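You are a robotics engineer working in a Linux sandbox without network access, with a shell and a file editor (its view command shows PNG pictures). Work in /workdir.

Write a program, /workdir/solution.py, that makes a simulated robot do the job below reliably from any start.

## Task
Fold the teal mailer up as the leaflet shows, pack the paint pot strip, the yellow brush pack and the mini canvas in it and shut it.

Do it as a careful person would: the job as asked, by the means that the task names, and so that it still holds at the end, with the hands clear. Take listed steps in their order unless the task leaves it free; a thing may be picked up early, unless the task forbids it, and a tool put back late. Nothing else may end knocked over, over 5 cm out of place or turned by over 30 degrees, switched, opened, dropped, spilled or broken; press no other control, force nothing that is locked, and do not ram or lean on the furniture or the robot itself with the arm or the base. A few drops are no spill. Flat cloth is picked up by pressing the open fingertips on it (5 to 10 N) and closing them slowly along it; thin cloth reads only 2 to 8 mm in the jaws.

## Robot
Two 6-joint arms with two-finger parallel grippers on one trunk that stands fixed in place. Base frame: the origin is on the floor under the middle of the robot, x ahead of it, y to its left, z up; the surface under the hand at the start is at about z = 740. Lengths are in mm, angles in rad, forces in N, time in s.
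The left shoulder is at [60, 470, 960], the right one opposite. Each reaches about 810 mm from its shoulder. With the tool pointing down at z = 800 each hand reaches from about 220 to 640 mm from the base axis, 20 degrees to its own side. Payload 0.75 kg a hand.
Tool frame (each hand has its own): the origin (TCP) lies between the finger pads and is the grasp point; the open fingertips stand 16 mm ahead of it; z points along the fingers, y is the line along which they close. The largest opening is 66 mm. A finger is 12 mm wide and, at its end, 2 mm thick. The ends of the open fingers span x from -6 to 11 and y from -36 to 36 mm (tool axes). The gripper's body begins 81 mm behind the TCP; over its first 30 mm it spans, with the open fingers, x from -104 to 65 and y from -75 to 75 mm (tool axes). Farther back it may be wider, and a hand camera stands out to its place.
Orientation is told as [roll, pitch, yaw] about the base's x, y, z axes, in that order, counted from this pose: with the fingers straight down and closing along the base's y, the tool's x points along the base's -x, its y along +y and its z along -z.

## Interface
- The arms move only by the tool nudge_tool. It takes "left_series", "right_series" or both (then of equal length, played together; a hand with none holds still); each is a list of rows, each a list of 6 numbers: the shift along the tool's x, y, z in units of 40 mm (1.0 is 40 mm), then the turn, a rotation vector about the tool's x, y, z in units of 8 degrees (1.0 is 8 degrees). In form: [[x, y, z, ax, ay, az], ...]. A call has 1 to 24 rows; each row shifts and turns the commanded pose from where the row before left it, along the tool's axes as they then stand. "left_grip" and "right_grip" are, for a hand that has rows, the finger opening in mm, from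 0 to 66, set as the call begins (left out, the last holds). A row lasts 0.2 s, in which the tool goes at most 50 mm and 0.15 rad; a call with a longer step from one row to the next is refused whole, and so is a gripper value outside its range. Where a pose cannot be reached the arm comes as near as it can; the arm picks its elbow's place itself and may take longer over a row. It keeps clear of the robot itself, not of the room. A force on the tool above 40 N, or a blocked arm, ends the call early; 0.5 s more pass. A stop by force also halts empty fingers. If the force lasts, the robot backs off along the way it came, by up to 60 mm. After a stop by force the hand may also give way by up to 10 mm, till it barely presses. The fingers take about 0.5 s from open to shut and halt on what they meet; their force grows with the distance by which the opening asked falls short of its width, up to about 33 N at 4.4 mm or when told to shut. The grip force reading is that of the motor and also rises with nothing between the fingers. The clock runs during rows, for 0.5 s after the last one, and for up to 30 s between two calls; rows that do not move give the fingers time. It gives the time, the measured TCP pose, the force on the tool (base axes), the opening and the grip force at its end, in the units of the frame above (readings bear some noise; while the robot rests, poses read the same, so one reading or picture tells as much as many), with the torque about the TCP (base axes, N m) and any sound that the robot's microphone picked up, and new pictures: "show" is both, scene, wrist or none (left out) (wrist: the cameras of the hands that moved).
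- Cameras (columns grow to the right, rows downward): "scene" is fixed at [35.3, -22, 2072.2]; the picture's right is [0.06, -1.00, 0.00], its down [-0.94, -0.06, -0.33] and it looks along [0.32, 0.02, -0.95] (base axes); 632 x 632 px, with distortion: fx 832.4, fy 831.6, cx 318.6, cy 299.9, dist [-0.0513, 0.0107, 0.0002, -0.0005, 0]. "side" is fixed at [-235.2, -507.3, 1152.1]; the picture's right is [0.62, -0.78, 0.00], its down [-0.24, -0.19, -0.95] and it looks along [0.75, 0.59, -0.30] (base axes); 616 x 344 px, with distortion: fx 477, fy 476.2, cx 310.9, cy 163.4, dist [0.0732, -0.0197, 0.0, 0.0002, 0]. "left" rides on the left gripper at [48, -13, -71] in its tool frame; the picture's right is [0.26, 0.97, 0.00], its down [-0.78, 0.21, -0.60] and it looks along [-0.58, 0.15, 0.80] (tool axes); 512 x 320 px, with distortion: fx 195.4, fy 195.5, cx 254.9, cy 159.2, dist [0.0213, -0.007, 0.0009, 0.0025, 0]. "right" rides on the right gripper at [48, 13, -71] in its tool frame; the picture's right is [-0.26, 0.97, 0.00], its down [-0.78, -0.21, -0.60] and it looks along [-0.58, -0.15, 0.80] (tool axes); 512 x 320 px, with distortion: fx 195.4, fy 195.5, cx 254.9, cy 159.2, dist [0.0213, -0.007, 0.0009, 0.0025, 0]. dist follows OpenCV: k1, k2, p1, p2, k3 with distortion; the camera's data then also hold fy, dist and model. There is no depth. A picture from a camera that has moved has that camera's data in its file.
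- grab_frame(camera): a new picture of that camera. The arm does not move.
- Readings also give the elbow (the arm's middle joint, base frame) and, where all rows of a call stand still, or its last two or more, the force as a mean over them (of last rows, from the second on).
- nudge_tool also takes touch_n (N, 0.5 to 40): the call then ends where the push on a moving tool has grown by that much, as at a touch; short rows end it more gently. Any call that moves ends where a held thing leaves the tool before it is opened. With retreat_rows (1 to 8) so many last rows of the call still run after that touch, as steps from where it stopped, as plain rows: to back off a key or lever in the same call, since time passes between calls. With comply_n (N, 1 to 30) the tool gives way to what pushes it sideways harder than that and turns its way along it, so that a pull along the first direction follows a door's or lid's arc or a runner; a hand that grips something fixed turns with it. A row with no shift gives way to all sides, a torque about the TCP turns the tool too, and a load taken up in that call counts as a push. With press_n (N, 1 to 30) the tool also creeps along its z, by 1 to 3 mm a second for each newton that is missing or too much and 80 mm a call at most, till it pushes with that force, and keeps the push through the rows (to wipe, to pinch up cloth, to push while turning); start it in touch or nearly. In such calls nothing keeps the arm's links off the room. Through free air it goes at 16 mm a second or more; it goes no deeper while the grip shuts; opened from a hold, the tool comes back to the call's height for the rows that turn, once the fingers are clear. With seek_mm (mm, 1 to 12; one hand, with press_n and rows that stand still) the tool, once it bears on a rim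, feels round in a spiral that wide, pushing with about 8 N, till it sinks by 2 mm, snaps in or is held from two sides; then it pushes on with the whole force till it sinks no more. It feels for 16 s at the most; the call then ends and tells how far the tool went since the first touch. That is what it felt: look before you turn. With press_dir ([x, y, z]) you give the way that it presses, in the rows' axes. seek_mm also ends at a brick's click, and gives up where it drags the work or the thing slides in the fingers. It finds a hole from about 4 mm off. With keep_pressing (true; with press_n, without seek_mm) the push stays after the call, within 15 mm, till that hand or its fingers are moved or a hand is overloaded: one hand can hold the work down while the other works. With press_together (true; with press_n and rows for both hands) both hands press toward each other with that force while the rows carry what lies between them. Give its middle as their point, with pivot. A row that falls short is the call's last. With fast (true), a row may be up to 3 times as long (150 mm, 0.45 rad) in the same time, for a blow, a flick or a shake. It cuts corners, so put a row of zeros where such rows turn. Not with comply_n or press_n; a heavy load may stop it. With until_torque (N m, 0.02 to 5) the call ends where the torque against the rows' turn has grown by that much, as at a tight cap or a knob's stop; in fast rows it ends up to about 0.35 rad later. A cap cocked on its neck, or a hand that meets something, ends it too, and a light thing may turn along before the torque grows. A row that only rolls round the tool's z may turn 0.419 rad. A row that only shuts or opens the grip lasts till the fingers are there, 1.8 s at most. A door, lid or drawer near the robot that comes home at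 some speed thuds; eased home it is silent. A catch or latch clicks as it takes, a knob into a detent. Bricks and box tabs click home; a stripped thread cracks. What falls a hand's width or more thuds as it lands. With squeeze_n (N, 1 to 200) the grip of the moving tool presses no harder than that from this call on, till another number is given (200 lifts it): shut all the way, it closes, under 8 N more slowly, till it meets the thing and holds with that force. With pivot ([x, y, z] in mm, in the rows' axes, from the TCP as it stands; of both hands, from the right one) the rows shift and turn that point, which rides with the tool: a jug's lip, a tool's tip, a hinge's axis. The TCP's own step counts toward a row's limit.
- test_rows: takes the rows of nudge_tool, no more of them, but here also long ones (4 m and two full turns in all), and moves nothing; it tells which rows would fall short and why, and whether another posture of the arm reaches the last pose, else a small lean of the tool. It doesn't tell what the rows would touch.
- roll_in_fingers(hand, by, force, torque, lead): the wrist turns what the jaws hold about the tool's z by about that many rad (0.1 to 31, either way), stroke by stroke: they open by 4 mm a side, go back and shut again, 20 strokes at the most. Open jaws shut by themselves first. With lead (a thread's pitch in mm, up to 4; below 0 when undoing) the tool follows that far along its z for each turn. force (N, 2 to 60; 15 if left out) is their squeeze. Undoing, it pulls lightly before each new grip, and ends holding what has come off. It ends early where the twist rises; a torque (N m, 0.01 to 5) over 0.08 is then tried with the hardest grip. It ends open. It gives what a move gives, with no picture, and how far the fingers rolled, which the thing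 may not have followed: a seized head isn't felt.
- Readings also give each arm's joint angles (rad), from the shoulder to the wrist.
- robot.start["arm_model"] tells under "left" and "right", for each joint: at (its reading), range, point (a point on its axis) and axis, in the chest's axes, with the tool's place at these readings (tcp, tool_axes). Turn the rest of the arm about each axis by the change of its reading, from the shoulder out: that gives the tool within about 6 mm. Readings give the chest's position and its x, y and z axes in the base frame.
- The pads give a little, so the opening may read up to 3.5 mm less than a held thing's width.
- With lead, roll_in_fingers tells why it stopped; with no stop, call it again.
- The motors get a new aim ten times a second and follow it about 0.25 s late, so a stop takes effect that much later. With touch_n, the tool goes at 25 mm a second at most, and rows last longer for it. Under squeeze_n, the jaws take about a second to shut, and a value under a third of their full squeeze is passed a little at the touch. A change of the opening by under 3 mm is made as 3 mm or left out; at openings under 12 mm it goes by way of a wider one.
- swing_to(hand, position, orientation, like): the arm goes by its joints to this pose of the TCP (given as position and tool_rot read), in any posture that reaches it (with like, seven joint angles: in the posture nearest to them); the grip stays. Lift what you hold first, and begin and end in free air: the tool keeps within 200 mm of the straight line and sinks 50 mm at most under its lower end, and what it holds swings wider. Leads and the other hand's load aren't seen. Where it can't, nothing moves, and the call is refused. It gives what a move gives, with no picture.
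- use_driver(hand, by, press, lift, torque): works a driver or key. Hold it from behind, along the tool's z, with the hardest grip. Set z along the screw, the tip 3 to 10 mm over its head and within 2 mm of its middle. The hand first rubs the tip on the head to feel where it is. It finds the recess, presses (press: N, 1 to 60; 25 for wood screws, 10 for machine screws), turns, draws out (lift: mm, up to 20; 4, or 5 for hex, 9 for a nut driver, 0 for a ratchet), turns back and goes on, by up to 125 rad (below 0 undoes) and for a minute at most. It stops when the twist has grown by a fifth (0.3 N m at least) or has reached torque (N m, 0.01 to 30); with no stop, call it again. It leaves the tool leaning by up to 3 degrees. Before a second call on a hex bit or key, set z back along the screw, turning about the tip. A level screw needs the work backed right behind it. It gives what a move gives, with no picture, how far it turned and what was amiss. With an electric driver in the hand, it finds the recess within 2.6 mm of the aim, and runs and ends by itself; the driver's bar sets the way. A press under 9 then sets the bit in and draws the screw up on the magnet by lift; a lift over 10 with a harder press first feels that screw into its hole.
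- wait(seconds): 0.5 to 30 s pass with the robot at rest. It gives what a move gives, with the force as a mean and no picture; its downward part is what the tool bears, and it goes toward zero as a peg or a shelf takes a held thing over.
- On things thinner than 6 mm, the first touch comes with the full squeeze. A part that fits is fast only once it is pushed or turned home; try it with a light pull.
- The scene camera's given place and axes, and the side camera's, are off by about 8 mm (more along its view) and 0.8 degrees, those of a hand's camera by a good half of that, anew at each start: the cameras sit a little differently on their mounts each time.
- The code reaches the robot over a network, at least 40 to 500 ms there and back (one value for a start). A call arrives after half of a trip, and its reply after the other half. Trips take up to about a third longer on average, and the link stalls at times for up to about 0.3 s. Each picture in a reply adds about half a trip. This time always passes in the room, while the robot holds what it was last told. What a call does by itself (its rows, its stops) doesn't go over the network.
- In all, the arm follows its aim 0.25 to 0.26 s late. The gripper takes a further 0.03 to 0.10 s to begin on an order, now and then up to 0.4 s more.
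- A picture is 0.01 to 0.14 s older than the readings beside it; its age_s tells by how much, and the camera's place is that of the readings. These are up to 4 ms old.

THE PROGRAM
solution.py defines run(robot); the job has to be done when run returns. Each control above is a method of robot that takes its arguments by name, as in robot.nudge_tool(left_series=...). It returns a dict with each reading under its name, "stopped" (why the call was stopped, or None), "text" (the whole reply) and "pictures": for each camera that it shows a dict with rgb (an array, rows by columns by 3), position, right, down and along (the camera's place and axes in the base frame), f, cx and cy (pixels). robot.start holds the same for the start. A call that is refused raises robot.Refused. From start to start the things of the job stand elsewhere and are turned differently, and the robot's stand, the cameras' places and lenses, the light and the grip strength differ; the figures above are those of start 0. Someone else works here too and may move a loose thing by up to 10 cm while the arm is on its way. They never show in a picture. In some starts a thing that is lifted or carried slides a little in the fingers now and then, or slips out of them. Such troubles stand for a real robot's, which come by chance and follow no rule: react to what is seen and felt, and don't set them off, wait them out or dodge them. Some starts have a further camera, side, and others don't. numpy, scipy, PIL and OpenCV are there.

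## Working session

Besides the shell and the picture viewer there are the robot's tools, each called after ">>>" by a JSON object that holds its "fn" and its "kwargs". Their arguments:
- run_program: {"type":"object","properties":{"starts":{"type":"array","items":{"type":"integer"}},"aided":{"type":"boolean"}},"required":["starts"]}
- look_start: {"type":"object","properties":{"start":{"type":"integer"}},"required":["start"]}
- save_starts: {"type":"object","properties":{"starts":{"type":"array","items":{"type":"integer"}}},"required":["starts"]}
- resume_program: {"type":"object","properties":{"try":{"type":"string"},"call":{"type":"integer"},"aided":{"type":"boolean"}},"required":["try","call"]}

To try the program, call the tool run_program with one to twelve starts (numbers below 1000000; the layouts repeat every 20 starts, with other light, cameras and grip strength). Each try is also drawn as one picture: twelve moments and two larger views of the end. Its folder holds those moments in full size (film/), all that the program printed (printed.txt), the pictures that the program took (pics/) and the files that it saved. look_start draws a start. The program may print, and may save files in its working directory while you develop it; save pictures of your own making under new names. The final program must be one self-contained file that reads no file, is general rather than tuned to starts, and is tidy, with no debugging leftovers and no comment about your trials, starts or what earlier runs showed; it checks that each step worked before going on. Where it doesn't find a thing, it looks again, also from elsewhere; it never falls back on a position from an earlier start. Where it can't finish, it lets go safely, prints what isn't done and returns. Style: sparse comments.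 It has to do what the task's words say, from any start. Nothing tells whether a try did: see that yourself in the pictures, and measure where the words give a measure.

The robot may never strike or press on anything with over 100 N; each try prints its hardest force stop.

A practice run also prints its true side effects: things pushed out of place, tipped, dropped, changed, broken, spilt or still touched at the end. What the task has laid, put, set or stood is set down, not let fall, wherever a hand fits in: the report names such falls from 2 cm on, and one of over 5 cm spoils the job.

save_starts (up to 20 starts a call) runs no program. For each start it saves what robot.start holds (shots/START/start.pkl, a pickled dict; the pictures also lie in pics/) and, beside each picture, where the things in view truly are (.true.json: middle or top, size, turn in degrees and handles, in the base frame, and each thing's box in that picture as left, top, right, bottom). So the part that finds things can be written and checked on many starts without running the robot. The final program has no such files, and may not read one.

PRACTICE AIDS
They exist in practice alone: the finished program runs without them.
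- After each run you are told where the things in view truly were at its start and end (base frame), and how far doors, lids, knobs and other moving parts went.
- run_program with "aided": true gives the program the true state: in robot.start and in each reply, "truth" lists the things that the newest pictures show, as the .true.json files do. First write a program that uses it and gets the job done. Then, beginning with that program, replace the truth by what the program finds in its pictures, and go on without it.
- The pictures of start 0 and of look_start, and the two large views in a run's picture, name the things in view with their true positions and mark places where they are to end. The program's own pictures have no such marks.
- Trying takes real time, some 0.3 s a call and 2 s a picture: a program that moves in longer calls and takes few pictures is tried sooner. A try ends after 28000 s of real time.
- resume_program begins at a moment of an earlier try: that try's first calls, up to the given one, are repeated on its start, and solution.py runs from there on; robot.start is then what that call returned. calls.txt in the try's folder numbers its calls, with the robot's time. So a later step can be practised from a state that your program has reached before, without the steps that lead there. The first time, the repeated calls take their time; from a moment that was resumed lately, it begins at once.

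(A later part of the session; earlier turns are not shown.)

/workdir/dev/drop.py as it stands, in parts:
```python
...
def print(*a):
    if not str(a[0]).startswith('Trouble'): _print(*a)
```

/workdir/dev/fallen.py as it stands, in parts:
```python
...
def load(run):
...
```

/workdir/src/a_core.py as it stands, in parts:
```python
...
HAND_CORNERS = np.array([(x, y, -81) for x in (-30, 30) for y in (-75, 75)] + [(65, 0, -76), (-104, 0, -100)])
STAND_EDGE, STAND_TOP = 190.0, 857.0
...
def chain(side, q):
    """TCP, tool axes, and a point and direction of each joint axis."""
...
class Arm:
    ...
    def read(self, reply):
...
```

View /workdir/runs/091_start58/film.png

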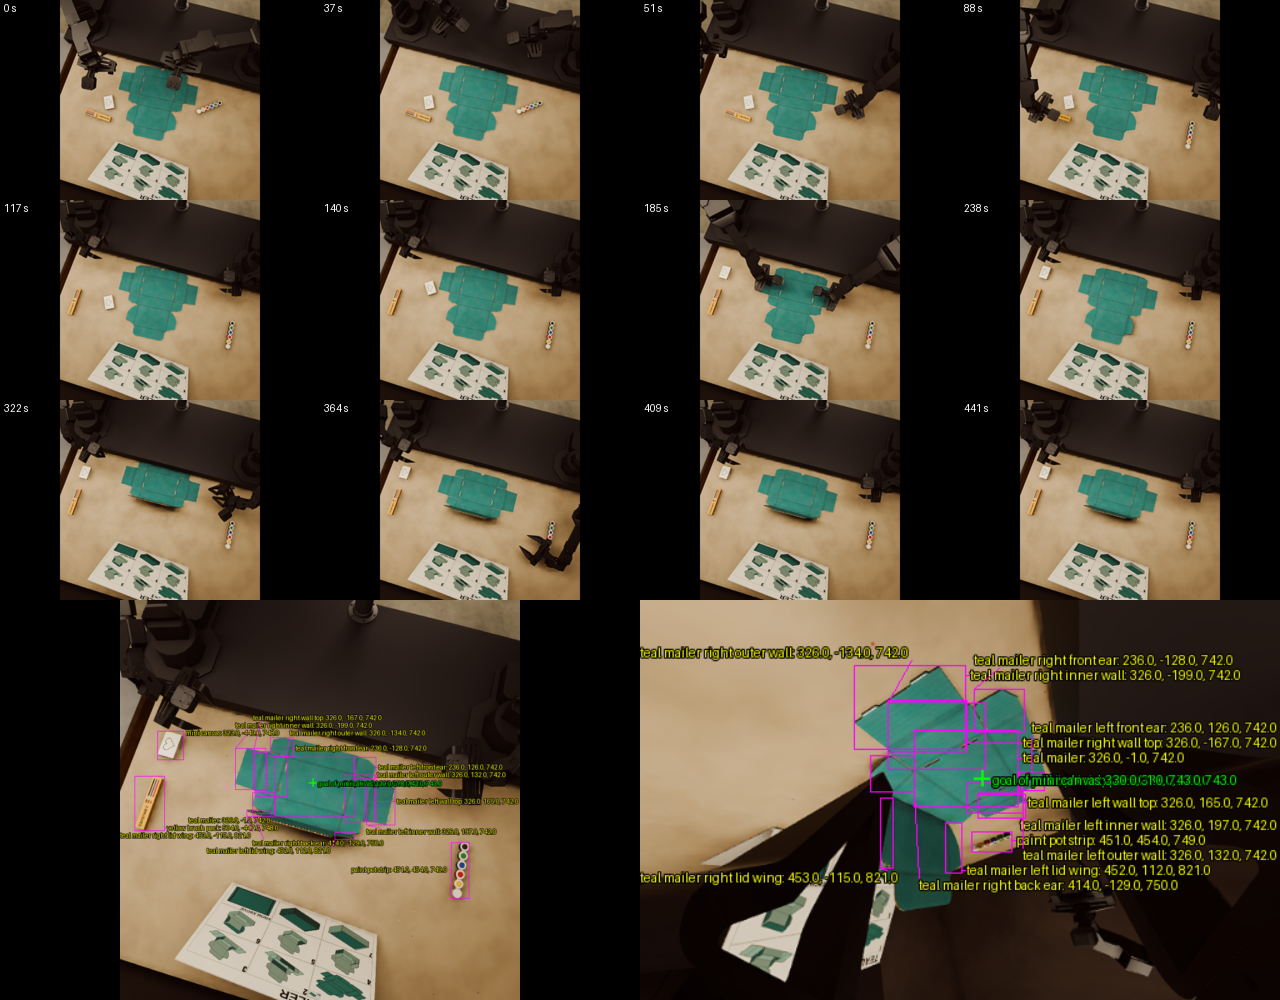

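```bash
cd /workdir && sed -n 110,135p src/e_fold.py; sed -n 1,42p src/d_hands.py; sed -n 81,127p src/d_hands.py; cat > tmp/x.py <<'E'
import glob,re
for f in sorted(glob.glob('/workdir/runs/0[789]*_start*/lines.txt')):
    L=open(f).read().split('\n')
    i=[k for k,l in enumerate(L) if l.endswith('> the back wall')]
    if not i: continue
    S=[l for l in L[i[0]:i[0]+30] if 'fold_back_wall/sweep' in l][:6]
    if len(S)<6: continue
    g=lambda l,n:(re.findall(n+r'=(-?\d+)',l) or ['0'])[0]
    b=lambda l:re.findall(r'box \[\s*(-?\d+)',l)[0]
    t=lambda l:re.findall(r' t(\d+) z',l)[0]
    print(f.split('/')[-2],'x',' '.join(map(b,S)),'| t',' '.join(map(t,S)),'| lid',' '.join(g(l,'lid') for l in S),'| bw',' '.join(g(l,'bw') for l in S), len(i))
E
python3 tmp/x.py | tail -75
```

```text
        self.sweep(left, path, [98, 115, 130, 146], push, before=push)
        self.expect({'back wall': 90, 'left back ear': -42, 'right back ear': -42})
        R = hand(right, 5, 15, -20)

        def on_wall(t, force=0):
            return self.at(on_panel('back wall', {'back wall': t}, 109.5, -20, -0.8)[0], R, -force * UP)

        self.move({right: right.route(self.at((0, -180, 170), R))}, free=True)
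        self.reach({right: right.route(on_wall(132).shifted(50 * UP)) + [on_wall(132)]}, tolerance=2.5)
        self.bear_down(right, 1, on_wall, 162, follow=lambda t: {left: self.at(*path(t)[:2])})
        self.move({right: [on_wall(140), on_wall(140).shifted(40 * UP), self.at((0, -180, 150), R),
                           self.at((-60, -240, 150), R)]}, step=15)
        self.ease(left, path, [162, 120, 86], -4 * UP)
        self.release_wing()

    def crease_front_wall(self):
        """The right hand keeps the front wall flat on the table while the left one tips the rest up by the wing."""
        left, right = self.arms
        self.take_wing()
        hinge, held = vec(-61.5, 0, CARD / 2), left.goal
        self.press(right, -75, -25, hand(right, -25, 20, -90), 21, via=70)
        p, R = self.local(held.p) - hinge, rz(-self.place[2]) @ held.R
        path = lambda t: (hinge + ry(-t) @ p, ry(-t) @ R, np.zeros(3))
        self.expect({'front wall': 27})
        self.sweep(left, path, [0, 12, 30, 52], 2, most=5, step=4)
        self.pause(4)


def on_panel(name, angles, u, v, z=CARD / 2):
    """A point of the flat blank in its folded place, and the axes of its panel."""
    R, t = folded(angles)[name]
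    return R @ vec(u, v, z) + t, R


def touching(normal, R):
    """From the middle of the card to the middle of the shut fingertips that touch it on the side of normal."""
    return normal * (CARD / 2 + 2 * abs(normal @ R[:, 1]) + 6 * abs(normal @ R[:, 0]))


def jaw(R, way):
    """The direction in which the jaws open, on the side of way."""
    return R[:, 1] * np.sign(R[:, 1] @ way)


class Hands(Eyes):
    """Ways to hold the mailer and to move its panels. Paths give (point, tool axes, force) in the mailer's frame."""

    def other(self, arm):
        return self.right if arm is self.left else self.left

    def pause(self, seconds):
        self.call('wait', seconds=seconds)

    def press(self, arm, u, v, R, force, via=90):
        """Holds a flat panel down with the shut fingertips."""
        self.move({arm: arm.route(self.at((u, v, via), R))}, grip={arm: 0}, free=True)
        self.reach({arm: self.at((u, v, 14), R)})
        self.move({arm: self.at((u, v, 3), R, -4 * UP)}, step=4)
        self.move({arm: self.at(self.tips(arm), R, -force * UP)}, step=4)

    def unpress(self, arm, lift=80):
        light = arm.goal.pushing()
        self.move({arm: [light, light.backed(12)]}, step=5, hold=0)
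        self.move({arm: arm.goal.shifted(UP * lift)}, free=True)

    def before_wall(self, arm):
        return self.at((-100, 130 * arm.side, 105), hand(arm, -5, 15, 90))

            return pose.pushing(pose.force + across * np.clip(0.7 * (across @ way) / (push @ way), -0.4, 0.4))

        poses = [toward_holder(pose) for pose in poses]
        return {arm: poses, holder: [held.pushing(held.force * UP - 0.55 * pose.force * LEVEL) for pose in poses]}

    def sweep(self, arm, path, stops, push=0.0, most=16, step=5, gain=0.4, before=0.0):
        """Follows path(angle) from stop to stop, with a push along it that grows as the tips lag."""
        way = lambda t: unit(path(t + 0.5)[0] - path(t - 0.5)[0])
        for first, last in zip(stops, stops[1:]):
            n, poses = max(1, int(abs(last - first) / step)), []
            for t, extra in zip(np.linspace(first, last, n + 1)[1:], np.linspace(before, push, n + 1)[1:]):
                p, R, force = path(t)
                poses.append(self.at(p, R, force + way(t) * extra))
            self.move(self.braced(arm, poses), step=30, hold=0)
            lag = (path(last)[0] - self.tips(arm)) @ way(last)
            before, push = push, np.clip(push + gain * lag, 0, most)
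        return before

    def ease(self, arm, path, stops, force=(0, 0, 0), step=5):
        """Goes back with a panel that springs back."""
        self.sweep(arm, lambda t: path(t)[:2] + (vec(*force),), stops, most=0, step=step)

    def bear_down(self, arm, end, pose, top, beside=(0, 0, 0), follow=None):
        """Presses the front (end -1) or back wall over to the angle top, so that it comes to rest upright."""
        now = 140
        for k in range(9):
            t = min(top, now + 9)
            paths = self.braced(arm, [pose(t, np.clip(8 + 5 * (top - now), 0, 17 if k else 12))])
            paths.update(follow(t) if follow else {})
            self.move(paths, step=4, hold=4 if k == 0 else 10 if now < top - 6 else 3)
            u, _, z = self.tips(arm) - beside
            u, z = end * u - 61.5, z - CARD / 2
            now = np.degrees(np.arctan2(z, u) % (2 * np.pi) + np.arcsin(min(1, 2.15 / np.hypot(u, z))))
            if now > top - 1.2:
                break
        self.move({arm: pose(top, 8)}, hold=0)
        self.pause(6)

    def let_go(self):
        """Takes the force off, opens the fingers and draws them out. A hand that pinches the card goes last."""
        for arm in sorted(self.arms, key=lambda arm: 0.7 < arm.width < 6):
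            opening = {arm: min(66, arm.width + 26)} if arm.width > 0.7 else None
            for distance in (0, 30, 80):
                for away in (arm.pose().backed(distance), arm.pose().shifted(UP * distance)):
                    with suppress(Failed, self.robot.Refused):
                        self.move({arm: away}, step=12, hold=2, grip=opening, squeeze_n=200)
                        break
070_start0 x -2 -2 -2 -2 -2 -2 | t 0 0 0 0 0 0 | lid 0 5 5 6 6 7 | bw 12 25 41 56 74 91 1
070_start1 x 1 1 1 1 1 1 | t 0 0 0 0 0 0 | lid 0 5 6 6 6 6 | bw 12 25 39 55 75 92 1
070_start16 x 0 -1 -1 -1 -1 -1 | t 0 0 0 0 0 0 | lid 0 5 6 6 6 6 | bw 12 25 41 56 76 92 1
070_start4 x 0 0 0 0 0 0 | t 0 0 0 0 0 0 | lid 0 0 5 6 5 8 | bw 12 26 41 55 76 90 1
070_start6 x 0 0 0 0 0 0 | t 0 0 0 0 0 0 | lid 0 6 6 7 6 9 | bw 12 25 40 55 74 90 1
070_start8 x 1 1 0 0 0 0 | t 0 0 0 0 0 0 | lid 0 0 0 4 0 4 | bw 13 26 42 57 77 94 1
077_start10 x 0 0 0 0 0 0 | t 0 0 0 0 0 0 | lid 0 4 6 7 6 7 | bw 12 25 40 55 75 92 1
077_start11 x 0 -1 -1 -1 -1 -2 | t 0 0 0 0 0 0 | lid 0 6 7 8 8 11 | bw 12 23 38 53 72 87 1
077_start12 x 0 0 -1 -1 -1 -1 | t 0 0 0 0 0 0 | lid 0 5 6 7 6 11 | bw 12 25 40 55 75 87 1
077_start13 x 0 -1 -1 -1 -1 -1 | t 0 0 0 0 0 0 | lid 0 0 5 5 4 6 | bw 13 25 39 56 76 92 1
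077_start14 x -1 -1 -1 -1 -1 -1 | t 0 0 0 0 0 0 | lid 0 5 5 6 6 6 | bw 12 25 41 56 75 92 1
078_start15 x 0 0 0 0 0 0 | t 0 0 0 0 0 0 | lid 0 0 5 7 7 8 | bw 14 27 42 55 74 91 1
078_start17 x 2 1 1 1 1 1 | t 0 0 0 0 0 0 | lid 0 5 5 6 6 7 | bw 13 25 40 54 75 91 1
078_start18 x 2 1 1 1 1 1 | t 0 0 0 0 0 0 | lid 0 6 7 7 6 6 | bw 12 24 40 56 76 93 1
078_start20 x 0 0 0 0 0 0 | t 0 0 0 0 0 0 | lid 0 5 6 6 6 6 | bw 13 26 40 55 74 91 1
078_start23 x -1 -1 -1 -1 -1 -1 | t 0 0 0 0 0 0 | lid 0 4 5 6 8 9 | bw 13 26 41 55 73 89 1
078_start27 x 1 1 1 1 1 1 | t 0 0 0 0 0 0 | lid 0 5 7 6 7 8 | bw 10 24 38 54 74 91 1
078_start29 x 0 -1 -1 -2 -2 -2 | t 0 2 1 0 0 0 | lid 0 6 5 4 6 8 | bw 12 22 40 56 76 90 1
087_start30 x 1 0 0 0 0 0 | t 0 0 0 0 0 0 | lid 0 0 5 5 0 6 | bw 11 26 41 57 77 92 1
087_start31 x 0 0 0 0 0 0 | t 0 0 0 0 0 0 | lid 0 0 5 6 6 6 | bw 13 26 41 55 76 93 1
087_start32 x 1 0 0 0 0 0 | t 0 0 0 0 0 0 | lid 0 5 4 5 0 5 | bw 12 25 41 56 76 93 1
087_start33 x -1 -1 -1 -1 -1 -1 | t 0 0 0 0 0 0 | lid 0 5 7 8 9 11 | bw 13 25 39 53 72 87 1
087_start35 x 1 0 0 0 0 0 | t 0 0 0 0 0 0 | lid 0 6 6 6 6 6 | bw 12 24 40 55 75 92 1
087_start36 x -1 -2 -2 -2 -3 -3 | t 0 0 0 0 0 0 | lid 0 5 6 6 5 7 | bw 12 25 40 56 76 91 1
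087_start37 x 0 -1 -1 -1 -1 -1 | t 0 0 0 0 0 0 | lid 0 5 6 6 6 6 | bw 13 25 41 56 75 93 1
087_start38 x -1 -2 -2 -2 -3 -3 | t 0 0 0 0 0 0 | lid 0 6 7 8 8 11 | bw 12 25 39 53 74 88 1
089_start40 x -1 -1 -2 -2 -2 -2 | t 0 0 0 0 0 0 | lid 0 6 7 8 7 8 | bw 12 24 39 54 74 90 1
089_start41 x 1 0 0 0 0 0 | t 0 0 0 0 0 0 | lid 0 5 6 7 7 10 | bw 13 26 40 55 74 89 1
089_start42 x -1 -1 -1 -1 -1 -1 | t 0 0 0 0 0 0 | lid 0 5 6 7 7 8 | bw 11 24 39 53 74 90 1
089_start43 x 0 -1 -1 -1 -1 -1 | t 0 0 0 0 0 0 | lid 0 4 6 6 7 8 | bw 12 25 40 55 74 91 1
089_start44 x -1 -1 -1 -1 -1 -1 | t 0 0 0 0 0 0 | lid 0 5 6 6 6 7 | bw 13 24 40 56 74 91 1
089_start45 x 0 0 0 -1 -1 -1 | t 0 0 0 0 0 0 | lid 0 5 6 8 7 8 | bw 12 26 40 54 75 91 1
089_start46 x -2 -2 -2 -2 -2 -2 | t 0 0 0 0 0 0 | lid 0 6 7 8 9 11 | bw 12 26 40 54 72 88 1
089_start47 x 0 0 0 0 0 0 | t 0 1 0 0 0 0 | lid 0 4 5 4 5 5 | bw 12 25 41 57 77 93 1
090_start48 x 0 -1 -1 -1 -1 -1 | t 0 0 0 0 0 0 | lid 0 0 5 6 0 6 | bw 13 26 41 56 78 92 1
090_start49 x 1 1 1 1 1 1 | t 0 0 0 0 0 0 | lid 0 4 6 5 5 5 | bw 12 26 40 56 76 94 1
090_start50 x -1 -1 -1 -1 -1 -1 | t 0 0 0 0 0 0 | lid 0 6 7 8 8 10 | bw 12 24 39 54 72 88 1
090_start51 x 0 -1 -1 -1 -1 -1 | t 0 0 0 0 0 0 | lid 0 6 7 6 7 8 | bw 12 24 39 55 74 91 1
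090_start52 x 1 1 1 1 1 1 | t 0 0 0 0 0 0 | lid 0 0 5 6 6 6 | bw 12 26 40 54 75 92 1
090_start53 x 1 0 0 0 0 0 | t 0 0 0 0 0 0 | lid 0 5 6 8 8 10 | bw 13 25 40 53 73 89 1
090_start54 x 0 -1 -1 -1 -1 -1 | t 0 1 0 0 0 0 | lid 0 4 5 6 7 8 | bw 12 25 40 55 74 90 1
090_start55 x 1 0 0 0 0 0 | t 0 0 0 0 0 0 | lid 0 0 0 5 4 4 | bw 13 27 42 57 77 94 1
091_start49 x 0 -1 -1 -1 -1 -1 | t 0 0 0 0 0 0 | lid 0 6 6 7 7 8 | bw 12 24 40 55 74 90 1
091_start54 x 1 1 1 1 1 1 | t 0 0 0 0 0 0 | lid 0 0 5 6 6 7 | bw 12 26 42 56 75 92 1
091_start56 x -1 -1 -1 -1 -1 -1 | t 0 0 0 0 0 0 | lid 0 6 6 7 5 6 | bw 11 24 40 55 76 92 1
091_start57 x 1 0 -1 -1 -1 -1 | t 0 0 0 0 0 0 | lid 0 5 5 7 7 7 | bw 12 24 40 54 74 91 1
091_start58 x 0 0 -1 -11 -47 -52 | t 1 3 3 2 1 0 | lid 4 10 12 13 29 50 | bw 9 16 30 43 46 45 5
091_start59 x 2 1 1 1 1 1 | t 0 0 0 0 0 0 | lid 0 5 6 6 4 4 | bw 12 25 41 55 77 94 1
```

```bash
cd /workdir && for r in 091_start59 078_start29 090_start54 089_start46; do echo == $r; sed -n '/> the back wall/,$p' runs/$r/lines.txt | sed -n '6,18p' | cut -c1-150; done; head -12 runs/091_start58/lines.txt | cut -c1-200; sed -n '/def move/,/def swing/p' src/a_core.py; sed -n '/^class Arm/,/def balls/p' src/a_core.py
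```

```text
== 091_start59
  121 take_wing/pinch L [169 107  18] e[ 1 -1  2] F[0 0 0] w1.9 | box [ 1 -1  0] t0 z1 llw=41
  122 fold_back_wall/press R [-15  20  90] e[0 0 0] F[-2 -5  1] w0.0 | box [ 2 -1  0] t0 z1 llw=41
  123 fold_back_wall/press R [-15  20  16] e[0 0 2] F[1 0 2] w0.0 | box [ 2 -1  0] t0 z1 llw=41
  124 fold_back_wall/press R [-15  20  15] e[0 0 1] F[0 1 1] w0.0 | box [ 2 -1  0] t0 z1 llw=41
  125 fold_back_wall/press R [-16  19   4] e[-1 -1  1] F[-1 -2 11] w0.0 | box [2 0 0] t0 z0 llw=42
  126 fold_back_wall/press R [-15  19   4] e[0 0 0] F[ 2  2 24] w0.0 | box [2 0 0] t0 z0 llw=42
  127 fold_back_wall/sweep L [163 108  41] e[ 2 -1 -1] F[ 8 -3 -6] w1.9 | R [-16  19   4] e[0 0 0] F[ 0  3 15] w0.0 | box [2 0 0] t0 z0 bw=12 llw=38
  128 fold_back_wall/sweep L [150 110  64] e[ 3  1 -2] F[ 8 -3 -5] w1.9 | R [-17  20   4] e[-1  1  0] F[-2  0 13] w0.0 | box [1 1 1] t0 z1 bw=25 llw=3
  129 fold_back_wall/sweep L [132 112  84] e[2 0 0] F[ 8 -1 -3] w1.9 | R [-17  20   4] e[-1  1  0] F[-3 -1 14] w0.0 | box [1 1 1] t0 z0 bw=41 llw=28 l
  130 fold_back_wall/sweep L [111 113  98] e[3 0 0] F[4 0 3] w1.9 | R [-17  20   4] e[-1  1  0] F[-2 -1 12] w0.0 | box [1 1 1] t0 z0 bw=55 llw=20 lid=
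  131 fold_back_wall/sweep L [ 79 114 109] e[2 0 2] F[ 5  0 11] w1.9 | R [-17  20   4] e[-1  1  0] F[-4 -2 14] w0.0 | box [1 1 1] t0 z0 bw=77 llw=7 li
  132 fold_back_wall/sweep L [ 51 113 110] e[ 2 -1  3] F[-1  2 17] w1.9 | R [-16  20   4] e[-1  1  0] F[ 0 -1 20] w0.0 | box [1 1 1] t0 z0 bw=94 llw=-
  133 fold_back_wall/unpress R [-19  16  13] e[ 0  1 -2] F[ 3  5 -3] w0.0 | box [1 1 1] t0 z1 bw=95 llw=-5
== 078_start29
  158 fold_back_wall/take_wing L [169 109  14] e[ 1  1 -2] F[ 5 -2 -3] w25.9 | box [0 0 0] t0 z1 llw=43
  159 fold_back_wall/take_wing L [168 108  14] e[ 0  0 -2] F[ 5 -1 -3] w25.9 | box [0 0 0] t0 z1 llw=43
  160 fold_back_wall/take_wing L [166 109  15] e[-2  0 -2] F[ 5 -2 -4] w25.9 | box [0 0 0] t0 z1 llw=43
  161 take_wing/pinch L [167 108  17] e[-1 -1  1] F[ 5 -2  0] w1.9 | box [0 1 0] t0 z1 llw=42
  162 fold_back_wall/press R [-16  19  92] e[-1 -1  2] F[-3 -4  2] w0.0 | box [0 1 0] t0 z1 llw=42
  163 fold_back_wall/press R [-15  21  14] e[0 1 0] F[0 0 2] w0.0 | box [0 1 0] t0 z1 llw=42
  164 fold_back_wall/press R [-16  19   6] e[-1 -1  3] F[-5 -7 14] w0.0 | box [0 1 0] t0 z0 llw=42
  165 fold_back_wall/press R [-16  19   5] e[0 0 0] F[ 2  5 23] w0.0 | box [0 1 0] t0 z0 llw=42
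  166 fold_back_wall/sweep L [160 109  41] e[-1  0 -1] F[ 6 -3 -6] w1.9 | R [-17  19   6] e[-1  0  0] F[ 1  6 10] w0.0 | box [0 1 0] t0 z1 bw=12 llw=3
  167 fold_back_wall/sweep L [148 110  64] e[ 1  0 -2] F[ 7 -2 -6] w1.9 | R [-17  19   7] e[-1  0  1] F[-1  2 10] w0.0 | box [-1  1  1] t2 z2 bw=22 ll
  168 fold_back_wall/sweep L [129 112  85] e[0 1 1] F[ 7 -3 -5] w1.9 | R [-17  19   7] e[-1  0  1] F[-2  2  9] w0.0 | box [-1  1  1] t1 z2 bw=40 llw=2
  169 fold_back_wall/sweep L [108 114  96] e[ 0  1 -1] F[ 4 -2  0] w1.9 | R [-18  20   6] e[-2  0  0] F[-2  3  8] w0.0 | box [-2  1  1] t0 z1 bw=56 ll
  170 fold_back_wall/sweep L [ 78 114 106] e[ 0  1 -1] F[ 4 -2  8] w1.9 | R [-18  20   5] e[-2  0  0] F[-3  0 12] w0.0 | box [-2  1  1] t0 z0 bw=76 ll
== 090_start54
  138 take_wing/pinch L [168 107  17] e[ 0 -1  1] F[ 6 -2  0] w1.8 | box [0 0 0] t0 z1 llw=42
  139 fold_back_wall/press R [-18  19  89] e[-3 -1 -1] F[ 0 -4  0] w0.0 | box [0 0 0] t0 z1 llw=42
  140 fold_back_wall/press R [-17  19  14] e[-2 -1  0] F[-2 -3  2] w0.0 | box [0 0 0] t0 z1 llw=42
  141 fold_back_wall/press R [-16  20  14] e[-1  0  0] F[-2 -4  2] w0.0 | box [0 0 0] t0 z1 llw=42
  142 fold_back_wall/press R [-17  18   5] e[-2 -2  2] F[-4 -7 14] w0.0 | box [0 1 0] t0 z0 llw=42
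  143 fold_back_wall/press R [-17  18   5] e[0 0 0] F[ 3  4 20] w0.0 | box [0 1 0] t0 z0 llw=42
  144 fold_back_wall/sweep L [161 109  42] e[ 0 -1  0] F[ 7 -4 -6] w1.8 | R [-17  18   6] e[0 0 0] F[-1  0 12] w0.0 | box [0 1 0] t0 z1 bw=12 llw=39
  145 fold_back_wall/sweep L [148 110  65] e[ 1  0 -1] F[ 8 -4 -6] w1.8 | R [-18  18   6] e[-1  0  1] F[-2  3 13] w0.0 | box [-1  1  1] t1 z1 bw=25 ll
  146 fold_back_wall/sweep L [130 112  84] e[1 1 0] F[ 7 -1 -4] w1.8 | R [-18  19   6] e[-1  0  0] F[-1  2 10] w0.0 | box [-1  1  1] t0 z1 bw=40 llw=2
  147 fold_back_wall/sweep L [109 113  98] e[1 1 0] F[4 0 2] w1.9 | R [-18  18   6] e[-1  0  0] F[-1  3 10] w0.0 | box [-1  1  1] t0 z0 bw=55 llw=20 l
  148 fold_back_wall/sweep L [ 80 115 108] e[2 1 2] F[ 4 -1 11] w1.9 | R [-18  18   6] e[-1  0  0] F[-1  2 10] w0.0 | box [-1  1  1] t0 z0 bw=74 llw=7
  149 fold_back_wall/sweep L [ 53 115 110] e[4 1 3] F[ 1 -2 16] w1.9 | R [-18  18   5] e[-1  0  0] F[-1  2 21] w0.0 | box [-1  1  1] t0 z0 bw=90 llw=-
  150 fold_back_wall/unpress R [-20  14  16] e[ 1 -1 -1] F[ 3  4 -3] w0.0 | box [-1  1  1] t0 z1 bw=90 llw=-4 lid=8
== 089_start46
  183 fold_back_wall/take_wing L [169 108  16] e[ 1 -1  0] F[-5  3  2] w25.9 | box [0 0 0] t0 z1 llw=43
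  184 take_wing/pinch L [168 108  16] e[0 0 0] F[ 5 -1  0] w1.9 | box [-1  1  0] t0 z1 llw=42
  185 fold_back_wall/press R [-14  20  90] e[1 0 0] F[-2 -5  1] w0.0 | box [-2  1  0] t0 z1 llw=42
  186 fold_back_wall/press R [-14  22  16] e[1 2 2] F[-2 -5  1] w0.0 | box [-2  1  0] t0 z1 llw=42
  187 fold_back_wall/press R [-15  20  14] e[0 0 0] F[ 0 -1  2] w0.0 | box [-2  1  0] t0 z1 llw=42
  188 fold_back_wall/press R [-16  18   5] e[-1 -2  2] F[-3 -9 14] w0.0 | box [-2  1  0] t0 z0 llw=42
  189 fold_back_wall/press R [-16  18   5] e[0 0 0] F[-1 -1 25] w0.0 | box [-2  1  0] t0 z0 llw=42
  190 fold_back_wall/sweep L [161 109  40] e[ 0  0 -2] F[ 8 -1 -6] w1.9 | R [-16  18   5] e[0 0 0] F[-4 -4 26] w0.0 | box [-2  1  0] t0 z0 bw=12 llw=3
  191 fold_back_wall/sweep L [148 110  65] e[ 0  1 -1] F[ 8 -1 -5] w1.9 | R [-16  18   5] e[0 0 0] F[-1  1 15] w0.0 | box [-2  1  0] t0 z0 bw=26 llw=3
  192 fold_back_wall/sweep L [130 112  84] e[0 1 0] F[ 6  0 -4] w2.2 | R [-16  18   5] e[0 0 0] F[ 0  1 13] w0.0 | box [-2  1  0] t0 z0 bw=40 llw=29 l
  193 fold_back_wall/sweep L [109 114  98] e[1 1 1] F[3 0 2] w2.2 | R [-16  18   5] e[0 0 0] F[-2  0 13] w0.0 | box [-2  1  0] t0 z0 bw=54 llw=21 lid=
  194 fold_back_wall/sweep L [ 81 115 109] e[4 1 2] F[7 0 7] w2.2 | R [-16  18   5] e[0 0 0] F[-2  0 12] w0.0 | box [-2  1  0] t0 z0 bw=72 llw=9 lid=9
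  195 fold_back_wall/sweep L [ 54 115 111] e[5 2 4] F[ 1  4 17] w2.2 | R [-16  18   5] e[0 0 0] F[ 0 -2 24] w0.0 | box [-2  1  0] t0 z0 bw=88 llw=-3 l
13 cal [297.9  -3.8   3. ] [ 1.9  1.9 -0.5]
  14 locate pps [334. 306. 127.   0. 740.] err [ 1. -0.] 0 z1 tilt 0 sc 0.00 1
  16 locate/locate L [ 21 383 260] e[-1 -1  0] F[-3  1 -2] w66.1 | R [ -17 -376  259] e[ 0  0 -1] F[-2  0 -1] w66.1 | box [0 0 0] t0 z0 
19 locate ybp [ 533. -296.   78.    0.  740.] err [-3.  9.] -9 z3 tilt 0 sc 0.00 5
  20 locate mc [ 455. -254.   27.    0.  740.] err [-0.  0.] 0 z0 tilt 0 sc 0.00 1
  20 > making room at the paint pot strip
  21 locate pps [334. 306. 127.   0. 740.] err [ 1. -0.] 0 z1 tilt 0 sc 0.00 1
  22 travel/travel L [ 35 332  94] e[-1  0  1] F[0 0 1] w66.1 | box [0 0 0] t0 z0 
  23 spot pps [334. 304. 126.   0. 740.] err [-1.  1.] 0 z1 tilt 0 sc 0.00
  24 put_aside/approach L [ 53 306  39] e[1 0 3] F[-3  2  1] w66.1 | box [0 0 0] t0 z0 
  25 put_aside/approach L [ 52 306  37] e[0 0 1] F[-1  0  1] w66.1 | box [0 0 0] t0 z0 
  26 spot pps [334. 304. 126.   0. 740.] err [-1.  1.] 0 z1 tilt 0 sc 0.00
    def move(self, paths, step=25.0, grip=None, free=False, hold=1, loosely=3, **args):
        """Plays the paths (lists of poses) together. Returns the last reply."""
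        paths = {arm: [arm.goal] + (path if isinstance(path, list) else [path]) for arm, path in paths.items()}
        poses = {arm: [] for arm in paths}
        for k in range(1, max(map(len, paths.values()))):
            legs = {arm: (path[min(k - 1, len(path) - 1)], path[min(k, len(path) - 1)]) for arm, path in paths.items()}
            n = int(np.ceil(max(max(1, norm(b.p - a.p) / step, norm(b.force - a.force) / 5,
                                    norm(logm(a.R.T @ b.R)) / min(0.1, step * 0.012)) for a, b in legs.values())))
            for arm, (a, b) in legs.items():
                poses[arm] += [a.toward(b, (i + 1) / n) for i in range(n)]
        for arm in paths:
            q = arm.q
            for k, pose in enumerate(poses[arm]):
                poses[arm][k], q = arm.nearest(pose, q)
            poses[arm] += poses[arm][-1:] * hold
        for arm, opening in (grip or {}).items():
            args[arm.name + '_grip'] = float(opening)
        show = args.pop('show', None)
        first, total = 0, len(poses[arm])
        while first < total:
            rows = {}
            for arm in poses:
                q, rows[arm.name + '_series'] = arm.q, []
                for arm.goal in poses[arm][first:first + 24]:
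                    q, row = arm.row_to(arm.goal, q)
                    rows[arm.name + '_series'].append(row)
            if show and first + 24 >= total:
                rows['show'] = show
            reply = self.call('nudge_tool', **rows, **args)
            for arm in self.arms:
                if reply['stopped'] or arm.name + ' hand out of reach' in reply['text']:
                    poses.setdefault(arm, [arm.goal] * total)
                    arm.restart(arm.q)
                    if arm in paths:
                        self.swing(arm, arm.pose())
            if not reply['stopped']:
                first += 24
                continue
            row = re.search(r'row (\d+).*held thing left', reply['stopped'])
            if not (row and loosely):
                raise Failed(reply['stopped'])
            first = min(first + max(int(row.group(1)) - 1, 0), total - 1)
            loosely -= 1
        for arm in paths:
            if free is True or free is arm:
                self.swing(arm, arm.goal) if arm.lost else arm.learn()
        return reply

    def reach(self, paths, tolerance=1.6, **args):
        """A move through free air that is corrected until the tips are in place."""
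        reply = self.move(paths, free=True, **args)
        for _ in range(3):
            off = {arm: arm.goal for arm in paths if norm(arm.goal.p - arm.pose().p) > tolerance}
            if not off:
                break
            reply = self.move(off, free=True)
        return reply
class Arm:
    """One arm, with its calibration (joint zeros, shoulder shift, camera mount) and its friction."""

    def __init__(self, name, start):
        self.name, self.side = name, 1 if name == 'left' else -1
        self.cal = np.zeros(15)
        self.lag = np.zeros((2, 6))
        self.read(start)
        p, R = chain(self.side, self.q)[:2]
        picture = start['pictures'][name]
        self.mount = R.T @ (picture['position'] - p), R.T @ camera_axes(picture)
        self.restart(self.q)

    def read(self, reply):
        self.joints = np.array(reply[self.name + '_joint angles'])
        R = Rotation.from_euler('xyz', reply[self.name + '_tool_rot']).as_matrix() @ DOWN
        coarse = np.delete(self.joints, 2)
        q = inverse(self.side, vec(*reply[self.name + '_position']), R, coarse)
        self.q = q if q is not None and np.abs(q - coarse).max() < 0.01 else coarse
        self.width = reply[self.name + '_width']
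        self.felt = vec(*reply.get(self.name + '_mean force', reply[self.name + '_contact_force']))

    def restart(self, command):
        self.command, self.aim, self.way, self.lost = command, self.q, np.zeros(6), True
        self.goal = self.pose()

    def pose(self, q=None, cal=None):
        cal = self.cal if cal is None else cal
        p, R = chain(self.side, (self.q if q is None else q) + cal[:6])[:2]
        return Pose(p + cal[6:9] + R @ TIP, R)

    def solve(self, pose, near=None):
        near = self.q if near is None else near
        q = inverse(self.side, pose.p - pose.R @ TIP - self.cal[6:9], pose.R, near + self.cal[:6])
        if q is None or np.any(q - self.cal[:6] < Q_MIN) or np.any(q - self.cal[:6] > Q_MAX):
            return None
        return q - self.cal[:6]

    def nearest(self, pose, near):
        """A pose and its joint angles. Just beyond the joints' ranges, the hand turns a little about its tips."""
        q = self.solve(pose, near)
        if q is not None:
            return pose, q

        def error(q):
            got = self.pose(q)
            return np.r_[got.p - pose.p, 30 * logm(pose.R.T @ got.R)]

        low, high = Q_MIN + 0.005, Q_MAX - 0.005
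        fit = least_squares(error, np.clip(near, low, high), bounds=(low, high), xtol=1e-5, ftol=1e-4)
        if norm(fit.fun) > 7:
            raise Failed('a pose is out of the %s arm\'s reach' % self.name)
        return self.pose(fit.x).pushing(pose.force), fit.x

    def reaches(self, pose):
        """Whether a pose lies well within the joints' ranges, with the hand clear of the robot's stand."""
        q = self.solve(pose, UPRIGHT)
        if q is None or q[1] > 1.17 or q[2] < 0.68 or abs(q[5]) > 2.85:
            return False
        p, R = chain(self.side, q)[:2]
        return all(x > STAND_EDGE or z > STAND_TOP for x, _, z in p + HAND_CORNERS @ R.T)

    def route(self, *poses):
        """Straight legs for the tips, on which the hand turns as the joints would have it."""
        path, last = [], self.goal
        for pose in poses:
            a, b = self.nearest(last, UPRIGHT)[1], self.nearest(pose, UPRIGHT)[1]
            n = int(np.abs(b - a)[3:].max() / 0.3) + 1
            path += [Pose(last.p + (pose.p - last.p) * k / n, self.pose(a + (b - a) * k / n).R)
                     for k in range(1, n)] + [pose]
            last = pose
        return path

    def balls(self):
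```

```bash
cd /workdir && python3 - <<'E'
import pickle,glob,collections
L=pickle.load(open('/workdir/runs/091_start58/log.pkl','rb'))
for e in L:
    if e['n'] in (161,162,163,164): 
        t=e['text'].split('\n')
        print(e['n'],e['name'],e['where'],[l for l in t if l.startswith('right_joint') or l.startswith('right_pos') or 'reach' in l or 'stop' in l or 'short' in l or 'right_contact' in l])
for f in sorted(glob.glob('/workdir/runs/0[789]*_start*/log.pkl')):
    for e in pickle.load(open(f,'rb')):
        if 'out of reach' in (e['text'] or ''):
            print(f.split('/')[-2],e['n'],e['where'][-3:],[l[:170] for l in e['text'].split('\n') if 'out of reach' in l])
E
sed -n '/def row_to/,/^class Rig/p' src/a_core.py; sed -n '/def swing/,$p' src/a_core.py; sed -n 1,50p src/a_core.py
```

```text
161 nudge_tool ['fold_back_wall', 'press'] ['right_position: [289.0, 22.1, 762.5]', 'right_contact_force: [-2.5, -4.7, 16.5]', 'right_joint angles: [1.215, 0.726, 0.0, 1.588, -0.496, 0.475, 0.082]']
162 nudge_tool ['fold_back_wall', 'press'] ['right_position: [288.8, 22.1, 762.4]', 'right_contact_force: [1.8, 2.8, 20.6]', 'right_joint angles: [1.213, 0.724, 0.0, 1.59, -0.48, 0.469, 0.056]', "right hand out of reach, approached as far as the arm can: row 4 (row 4: the arm would meet the robot's body; short by 3.0 mm and 0.0 rad)"]
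163 swing_to ['press', 'swing'] ['right_position: [289.2, 21.9, 762.8]', 'right_contact_force: [-2.4, -2.5, 4.0]', 'right_joint angles: [1.211, 0.724, 0.0, 1.59, -0.482, 0.471, 0.054]']
164 nudge_tool ['fold_back_wall', 'sweep'] ['right_position: [288.9, 23.0, 763.7]', 'right_contact_force: [-1.7, -1.0, 3.9]', 'right_joint angles: [1.213, 0.723, 0.0, 1.588, -0.482, 0.469, 0.054]']
089_start44 622 ['let_go', 'let_go'] ['right hand out of reach, approached as far as the arm can: row 6 (row 6: the arm is stretched; short by 6.0 mm and 0.0 rad)']
091_start54 471 ['travel', 'travel'] ['left hand out of reach, approached as far as the arm can: row 1 (row 1: joint 2, 3 at its end (1 is at the shoulder); short by 6.0 mm and 0.052 rad)']
091_start58 162 ['fold_back_wall', 'press'] ["right hand out of reach, approached as far as the arm can: row 4 (row 4: the arm would meet the robot's body; short by 3.0 mm and 0.0 rad)"]
    def row_to(self, pose, near):
        """The row that leads to a pose, with the joints' friction and give allowed for."""
        q = self.nearest(pose, near)[1]
        p, R, points, axes = chain(self.side, q)
        aim = q + np.cross(axes, p + R @ TIP - points) @ pose.force / STIFFNESS
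        moved = np.abs(aim - self.aim) > 4e-4
        self.way = np.where(moved, np.sign(aim - self.aim), self.way)
        self.aim = np.where(moved, aim, self.aim)
        load = gravity_load(R, points, axes)
        lag = SAG * load + SAG_AT_REST + self.way * (FRICTION + FRICTION_PER_LOAD * np.abs(load))
        command = aim + np.radians(lag) + np.where(self.way > 0, self.lag[1], self.lag[0]) * np.abs(self.way)
        p0, R0 = chain(self.side, self.command)[:2]
        p1, R1 = chain(self.side, command)[:2]
        self.command = command
        return q, np.r_[R0.T @ (p1 - p0) / 40, logm(R0.T @ R1) / np.radians(8)].tolist()

    def learn(self):
        """After a free move: what is left of the error is friction."""
        error = np.clip(self.aim - self.q, -0.006, 0.006)
        for k, way in enumerate((-1, 1)):
            self.lag[k] = np.clip(self.lag[k] + error * np.where(self.way == way, 0.35, 0.15), -0.025, 0.025)
        self.aim = np.where(error * self.way < -2e-3, self.q, self.aim)


def camera_axes(picture):
    u, _, vt = np.linalg.svd(np.array([picture['right'], picture['down'], picture['along']]).T)
    return u @ vt


class Rig:
    def swing(self, arm, pose):
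        """Sets the command outright, so that it is known exactly."""
        arm.goal = pose
        arm.row_to(pose, arm.q)
        p, R = chain(arm.side, arm.command)[:2]
        try:
            self.call('swing_to', hand=arm.name, position=p.tolist(), like=np.insert(arm.command, 2, 0).tolist(),
                      orientation=Rotation.from_matrix(R @ DOWN).as_euler('xyz').tolist())
            arm.lost = False
        except self.robot.Refused:
            arm.restart(arm.q)

    def move(self, paths, step=25.0, grip=None, free=False, hold=1, loosely=3, **args):
        """Plays the paths (lists of poses) together. Returns the last reply."""
        paths = {arm: [arm.goal] + (path if isinstance(path, list) else [path]) for arm, path in paths.items()}
        poses = {arm: [] for arm in paths}
        for k in range(1, max(map(len, paths.values()))):
            legs = {arm: (path[min(k - 1, len(path) - 1)], path[min(k, len(path) - 1)]) for arm, path in paths.items()}
            n = int(np.ceil(max(max(1, norm(b.p - a.p) / step, norm(b.force - a.force) / 5,
                                    norm(logm(a.R.T @ b.R)) / min(0.1, step * 0.012)) for a, b in legs.values())))
            for arm, (a, b) in legs.items():
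                poses[arm] += [a.toward(b, (i + 1) / n) for i in range(n)]
        for arm in paths:
            q = arm.q
            for k, pose in enumerate(poses[arm]):
                poses[arm][k], q = arm.nearest(pose, q)
            poses[arm] += poses[arm][-1:] * hold
        for arm, opening in (grip or {}).items():
            args[arm.name + '_grip'] = float(opening)
        show = args.pop('show', None)
        first, total = 0, len(poses[arm])
        while first < total:
            rows = {}
            for arm in poses:
                q, rows[arm.name + '_series'] = arm.q, []
                for arm.goal in poses[arm][first:first + 24]:
                    q, row = arm.row_to(arm.goal, q)
                    rows[arm.name + '_series'].append(row)
            if show and first + 24 >= total:
                rows['show'] = show
            reply = self.call('nudge_tool', **rows, **args)
            for arm in self.arms:
                if reply['stopped'] or arm.name + ' hand out of reach' in reply['text']:
                    poses.setdefault(arm, [arm.goal] * total)
                    arm.restart(arm.q)
                    if arm in paths:
                        self.swing(arm, arm.pose())
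            if not reply['stopped']:
                first += 24
                continue
            row = re.search(r'row (\d+).*held thing left', reply['stopped'])
            if not (row and loosely):
                raise Failed(reply['stopped'])
            first = min(first + max(int(row.group(1)) - 1, 0), total - 1)
            loosely -= 1
        for arm in paths:
            if free is True or free is arm:
                self.swing(arm, arm.goal) if arm.lost else arm.learn()
        return reply

    def reach(self, paths, tolerance=1.6, **args):
        """A move through free air that is corrected until the tips are in place."""
        reply = self.move(paths, free=True, **args)
        for _ in range(3):
            off = {arm: arm.goal for arm in paths if norm(arm.goal.p - arm.pose().p) > tolerance}
            if not off:
                break
            reply = self.move(off, free=True)
        return reply
"""Folds the teal mailer, packs the paint pot strip, the brush pack and the canvas in it, and shuts it.

Lengths are in mm, forces in N and crease angles in degrees. In the mailer's frame u runs from the front wall
to the lid, v to the left and z up from the table.
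"""
import itertools
import re
from contextlib import suppress
from functools import partial

import cv2
import numpy as np
from scipy.optimize import least_squares, minimize
from scipy.spatial import KDTree
from scipy.spatial.transform import Rotation

TABLE = 740.0
UP = np.array([0.0, 0.0, 1.0])
LEVEL = np.array([1.0, 1.0, 0.0])
DOWN = np.diag([-1.0, 1.0, -1.0])
TIP = np.array([2.5, 0.0, 16.0])
HAND_CORNERS = np.array([(x, y, -81) for x in (-30, 30) for y in (-75, 75)] + [(65, 0, -76), (-104, 0, -100)])
STAND_EDGE, STAND_TOP = 190.0, 857.0
UPPER, CRANK, FORE, HAND = 300.0, 59.55, 300.0, 199.7
Q_MIN = np.array([-3.0, -1.78, 0.3, -3.0, -1.8, -3.0])
Q_MAX = np.array([3.0, 1.2, 3.05, 3.0, 2.15, 3.0])
STIFFNESS = np.array([120.0, 265.0, 230.0, 100.0, 120.0, 40.0]) * 1000
SAG, SAG_AT_REST = np.array([0, -0.16, -0.15, -0.67, -0.43, 0]), np.array([0, -0.12, -0.28, 0, 0.08, 0])
FRICTION, FRICTION_PER_LOAD = np.array([0.25, 0.23, 0.4, 0.07, 0.04, 0.25]), np.array([0, 0.08, 0, 0.27, 0.3, 0])
UPRIGHT = np.array([0.7, 0.4, 1.6, 0, 0.9, 0])
CAL_SIGMA = np.r_[np.radians([2, 1.5, 1.5, 3, 3, 3]), [9.0] * 3, [7.0] * 3, np.radians([0.7] * 3)]


class Failed(Exception):
    pass


def vec(*a):
    return np.array(a, float)


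def norm(v):
    return float(np.linalg.norm(v))


def unit(v):
    return np.asarray(v, float) / (norm(v) + 1e-12)


def cos_sin(deg):
```

```bash
cd /workdir && sed -n 1,60p src/dbg.py; cat > tmp/x.py <<'E'
exec(open('/workdir/dev/fallen.py').read().split("if __name__")[0])
import collections
W=collections.defaultdict(list)
for f in sorted(glob.glob('/workdir/runs/0[89]*_start*/log.pkl')):
    run=f.split('/')[-2]
    L=pickle.load(open(f,'rb')); best={}
    for e in L:
        for h,s in (('left',1),('right',-1)):
            x=e[h]
            p,R=chain(s,x.get('command',x['q']))[:2]
            c=p+HAND_CORNERS@R.T
            m=np.maximum(c[:,0]-STAND_EDGE,c[:,2]-STAND_TOP).min()
            k=(h,'/'.join(e['where'][-2:]))
            if k not in best or m<best[k][0]: best[k]=(round(m),run[-2:])
    for k,v in best.items(): W[k].append(v)
print(L[200]['left'].keys())
for k,v in sorted(W.items(),key=lambda kv:min(kv[1]))[:16]: print(k,len(v),sorted(v)[:7], 'median',np.median([a for a,_ in v]))
E
python3 tmp/x.py
```

```text
import pickle, time, base64, zlib, traceback
np.set_printoptions(precision=1, suppress=True, linewidth=220)
REF = {'teal mailer': (0, 0), 'back wall': (91.1, 0), 'front wall': (-90.9, 0), 'lid': (180.4, 0), 'tuck flap': (266, 0)}
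for _n, _s in (('left', 1), ('right', -1)):
    REF.update({_n + ' back ear': (89.7, _s * 127.3), _n + ' front ear': (-89.7, _s * 127.3), _n + ' inner wall': (0, _s * 198.35), _n + ' outer wall': (0, _s * 133), _n + ' wall top': (0, _s * 165.8), _n + ' lid wing': (181.7, _s * 113.8)})
ab = lambda n: ''.join(w[0] for w in n.split()) if ' ' in n else n
SHOW = False
VERBOSE = False
STOP_AFTER = None
MAX_TRIES = 3


class Halt(Exception): pass
SC = [0]; _ff = find_fallen
def find_fallen(*a):
    r = _ff(*a); SC[0] = r[0]; return r


class Dbg(Job):
    def __init__(s, robot):
        s.n = 0; s.T = {}; s.fresh = set(); s.log = []; s.lines = []; s.fix = None; s.verbose = True; s.tries = {}
        super().__init__(robot)
        s.note(robot.start)

    def note(s, r):
        for t in r.get('truth', []): s.T[t['name'].replace('teal mailer ', '')] = t
        s.fresh = {t['name'].replace('teal mailer ', '') for t in r.get('truth', [])}

    def call(s, name, **args):
        h = s.heard
        where = [f.name for f in traceback.extract_stack()[:-1] if f.name not in ('call', 'move', 'reach', 'wrapped', '<lambda>', '<listcomp>', 'look')][-2:]
        if SHOW and name == 'nudge_tool' and 'show' not in args and (SHOW is True or set(where) & set(SHOW)): args['show'] = 'wrist'
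        try: r = super().call(name, **args)
        except s.robot.Refused as e: s.say('REFUSED', name, e); raise
        s.n += 1; s.note(r); s.reply = r
        if r['stopped']: s.say('STOP', where, r['stopped'][:90])
        if s.heard != h: s.say('SOUND', where[-1], s.heard[len(h):])
        pics = {k: {**p, 'rgb': cv2.imencode('.jpg', p['rgb'], [1, 97, cv2.IMWRITE_JPEG_SAMPLING_FACTOR, cv2.IMWRITE_JPEG_SAMPLING_FACTOR_444])[1]} for k, p in (r.get('pictures') or {}).items()}
        s.log.append(dict(n=s.n, name=name, where=where, text=r['text'], t=r.get('t'), **{a.name: dict(q=a.q, aim=a.aim, cmd=a.command, way=a.way, felt=a.felt, w=a.width, goal=(a.goal.p, a.goal.R, a.goal.force), cal=a.cal, mount=a.mount) for a in s.arms}, truth=r.get('truth'), pictures=pics or None, scene_fix=s.scene_fix, place=s.place, angles=dict(s.angles), loose=set(s.loose), fix=s.fix))
        if name == 'nudge_tool' and s.place is not None and s.fix is not None:
            s.rep('/'.join(where), *[a for a in s.arms if a.name + '_series' in args], quiet=True)
        return r

    def say(s, *a, quiet=False):
        line = '%d ' % s.n + ' '.join(str(x) for x in a); s.lines.append(('  ' if quiet else '') + line)
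        if VERBOSE and not quiet or a[0] in ('FINISHED', 'HALT'): print(line)

    def true_place(s):
        if s.fix is None:
            names = [n for n in s.fresh if n in REF]
            a = np.array([complex(*REF[n]) for n in names]); b = np.array([complex(*s.T[n]['centre'][:2]) for n in names])
            r = np.sum((b - b.mean()) * np.conj(a - a.mean())); r /= abs(r); o = b.mean() - r * a.mean()
            p = vec(o.real, o.imag, np.degrees(np.angle(r)))
            dy = s.place[2] - p[2]; s.fix = vec(*(s.place[:2] - rz(dy)[:2, :2] @ p[:2]), dy)
        m = s.T['teal mailer']
        return s.fixed(vec(*m['centre'][:2], (m['yaw'] + 270) % 360 - 180))

    def fixed(s, p): return vec(*(rz(s.fix[2])[:2, :2] @ p[:2] + s.fix[:2]), p[2] + s.fix[2])
dict_keys(['q', 'aim', 'cmd', 'way', 'felt', 'w', 'goal', 'cal', 'mount'])
('right', 'fold_back_wall/unpress') 30 [(-4, '58'), (5, '49'), (5, '49'), (8, '50'), (9, '35'), (9, '38'), (9, '53')] median 17.0
('right', 'attempt/fold_ears') 29 [(-2, '38'), (1, '31'), (2, '32'), (3, '59'), (6, '37'), (6, '51'), (6, '52')] median 12.0
('right', 'fold_back_wall/sweep') 30 [(-1, '58'), (6, '49'), (7, '49'), (10, '50'), (11, '53'), (12, '38'), (12, '43')] median 18.5
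('right', 'attempt/slide') 30 [(0, '41'), (4, '30'), (6, '50'), (7, '43'), (11, '49'), (11, '52'), (13, '32')] median 24.5
('left', 'attempt/slide') 30 [(0, '44'), (1, '42'), (4, '45'), (5, '33'), (5, '53'), (6, '43'), (6, '58')] median 19.0
('left', 'attempt/fold_ears') 29 [(0, '56'), (1, '32'), (2, '36'), (3, '30'), (4, '59'), (8, '48'), (8, '50')] median 14.0
('right', 'fold_back_wall/press') 30 [(0, '58'), (7, '49'), (8, '49'), (11, '50'), (12, '43'), (12, '53'), (13, '38')] median 18.5
('right', 'press/swing') 1 [(1, '58')] median 1.0
('left', 'attempt/fold_front_wall') 29 [(2, '32'), (6, '30'), (6, '36'), (6, '52'), (8, '56'), (9, '59'), (13, '33')] median 19.0
('right', 'put_aside/take') 30 [(2, '59'), (3, '57'), (4, '37'), (13, '48'), (19, '54'), (24, '49'), (25, '49')] median 115.0
('right', 'seat_in_fingers/seat_in_fingers') 31 [(2, '59'), (3, '57'), (4, '37'), (15, '48'), (19, '54'), (24, '49'), (25, '49')] median 66.0
('right', 'spot/spot') 31 [(13, '48'), (25, '49'), (25, '49'), (31, '57'), (31, '59'), (32, '37'), (43, '43')] median 65.0
('right', 'put_aside/approach') 22 [(13, '48'), (19, '54'), (25, '49'), (25, '49'), (30, '57'), (31, '59'), (43, '43')] median 108.5
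('right', 'ease/sweep') 30 [(21, '51'), (21, '52'), (23, '38'), (24, '31'), (25, '32'), (25, '59'), (26, '54')] median 30.5
('right', 'crease_front_wall/unpress') 29 [(21, '51'), (21, '52'), (22, '38'), (24, '31'), (25, '32'), (25, '59'), (26, '54')] median 30.0
('right', 'crease_front_wall/release_wing') 29 [(21, '51'), (21, '52'), (22, '38'), (24, '31'), (25, '32'), (25, '59'), (26, '54')] median 31.0
```

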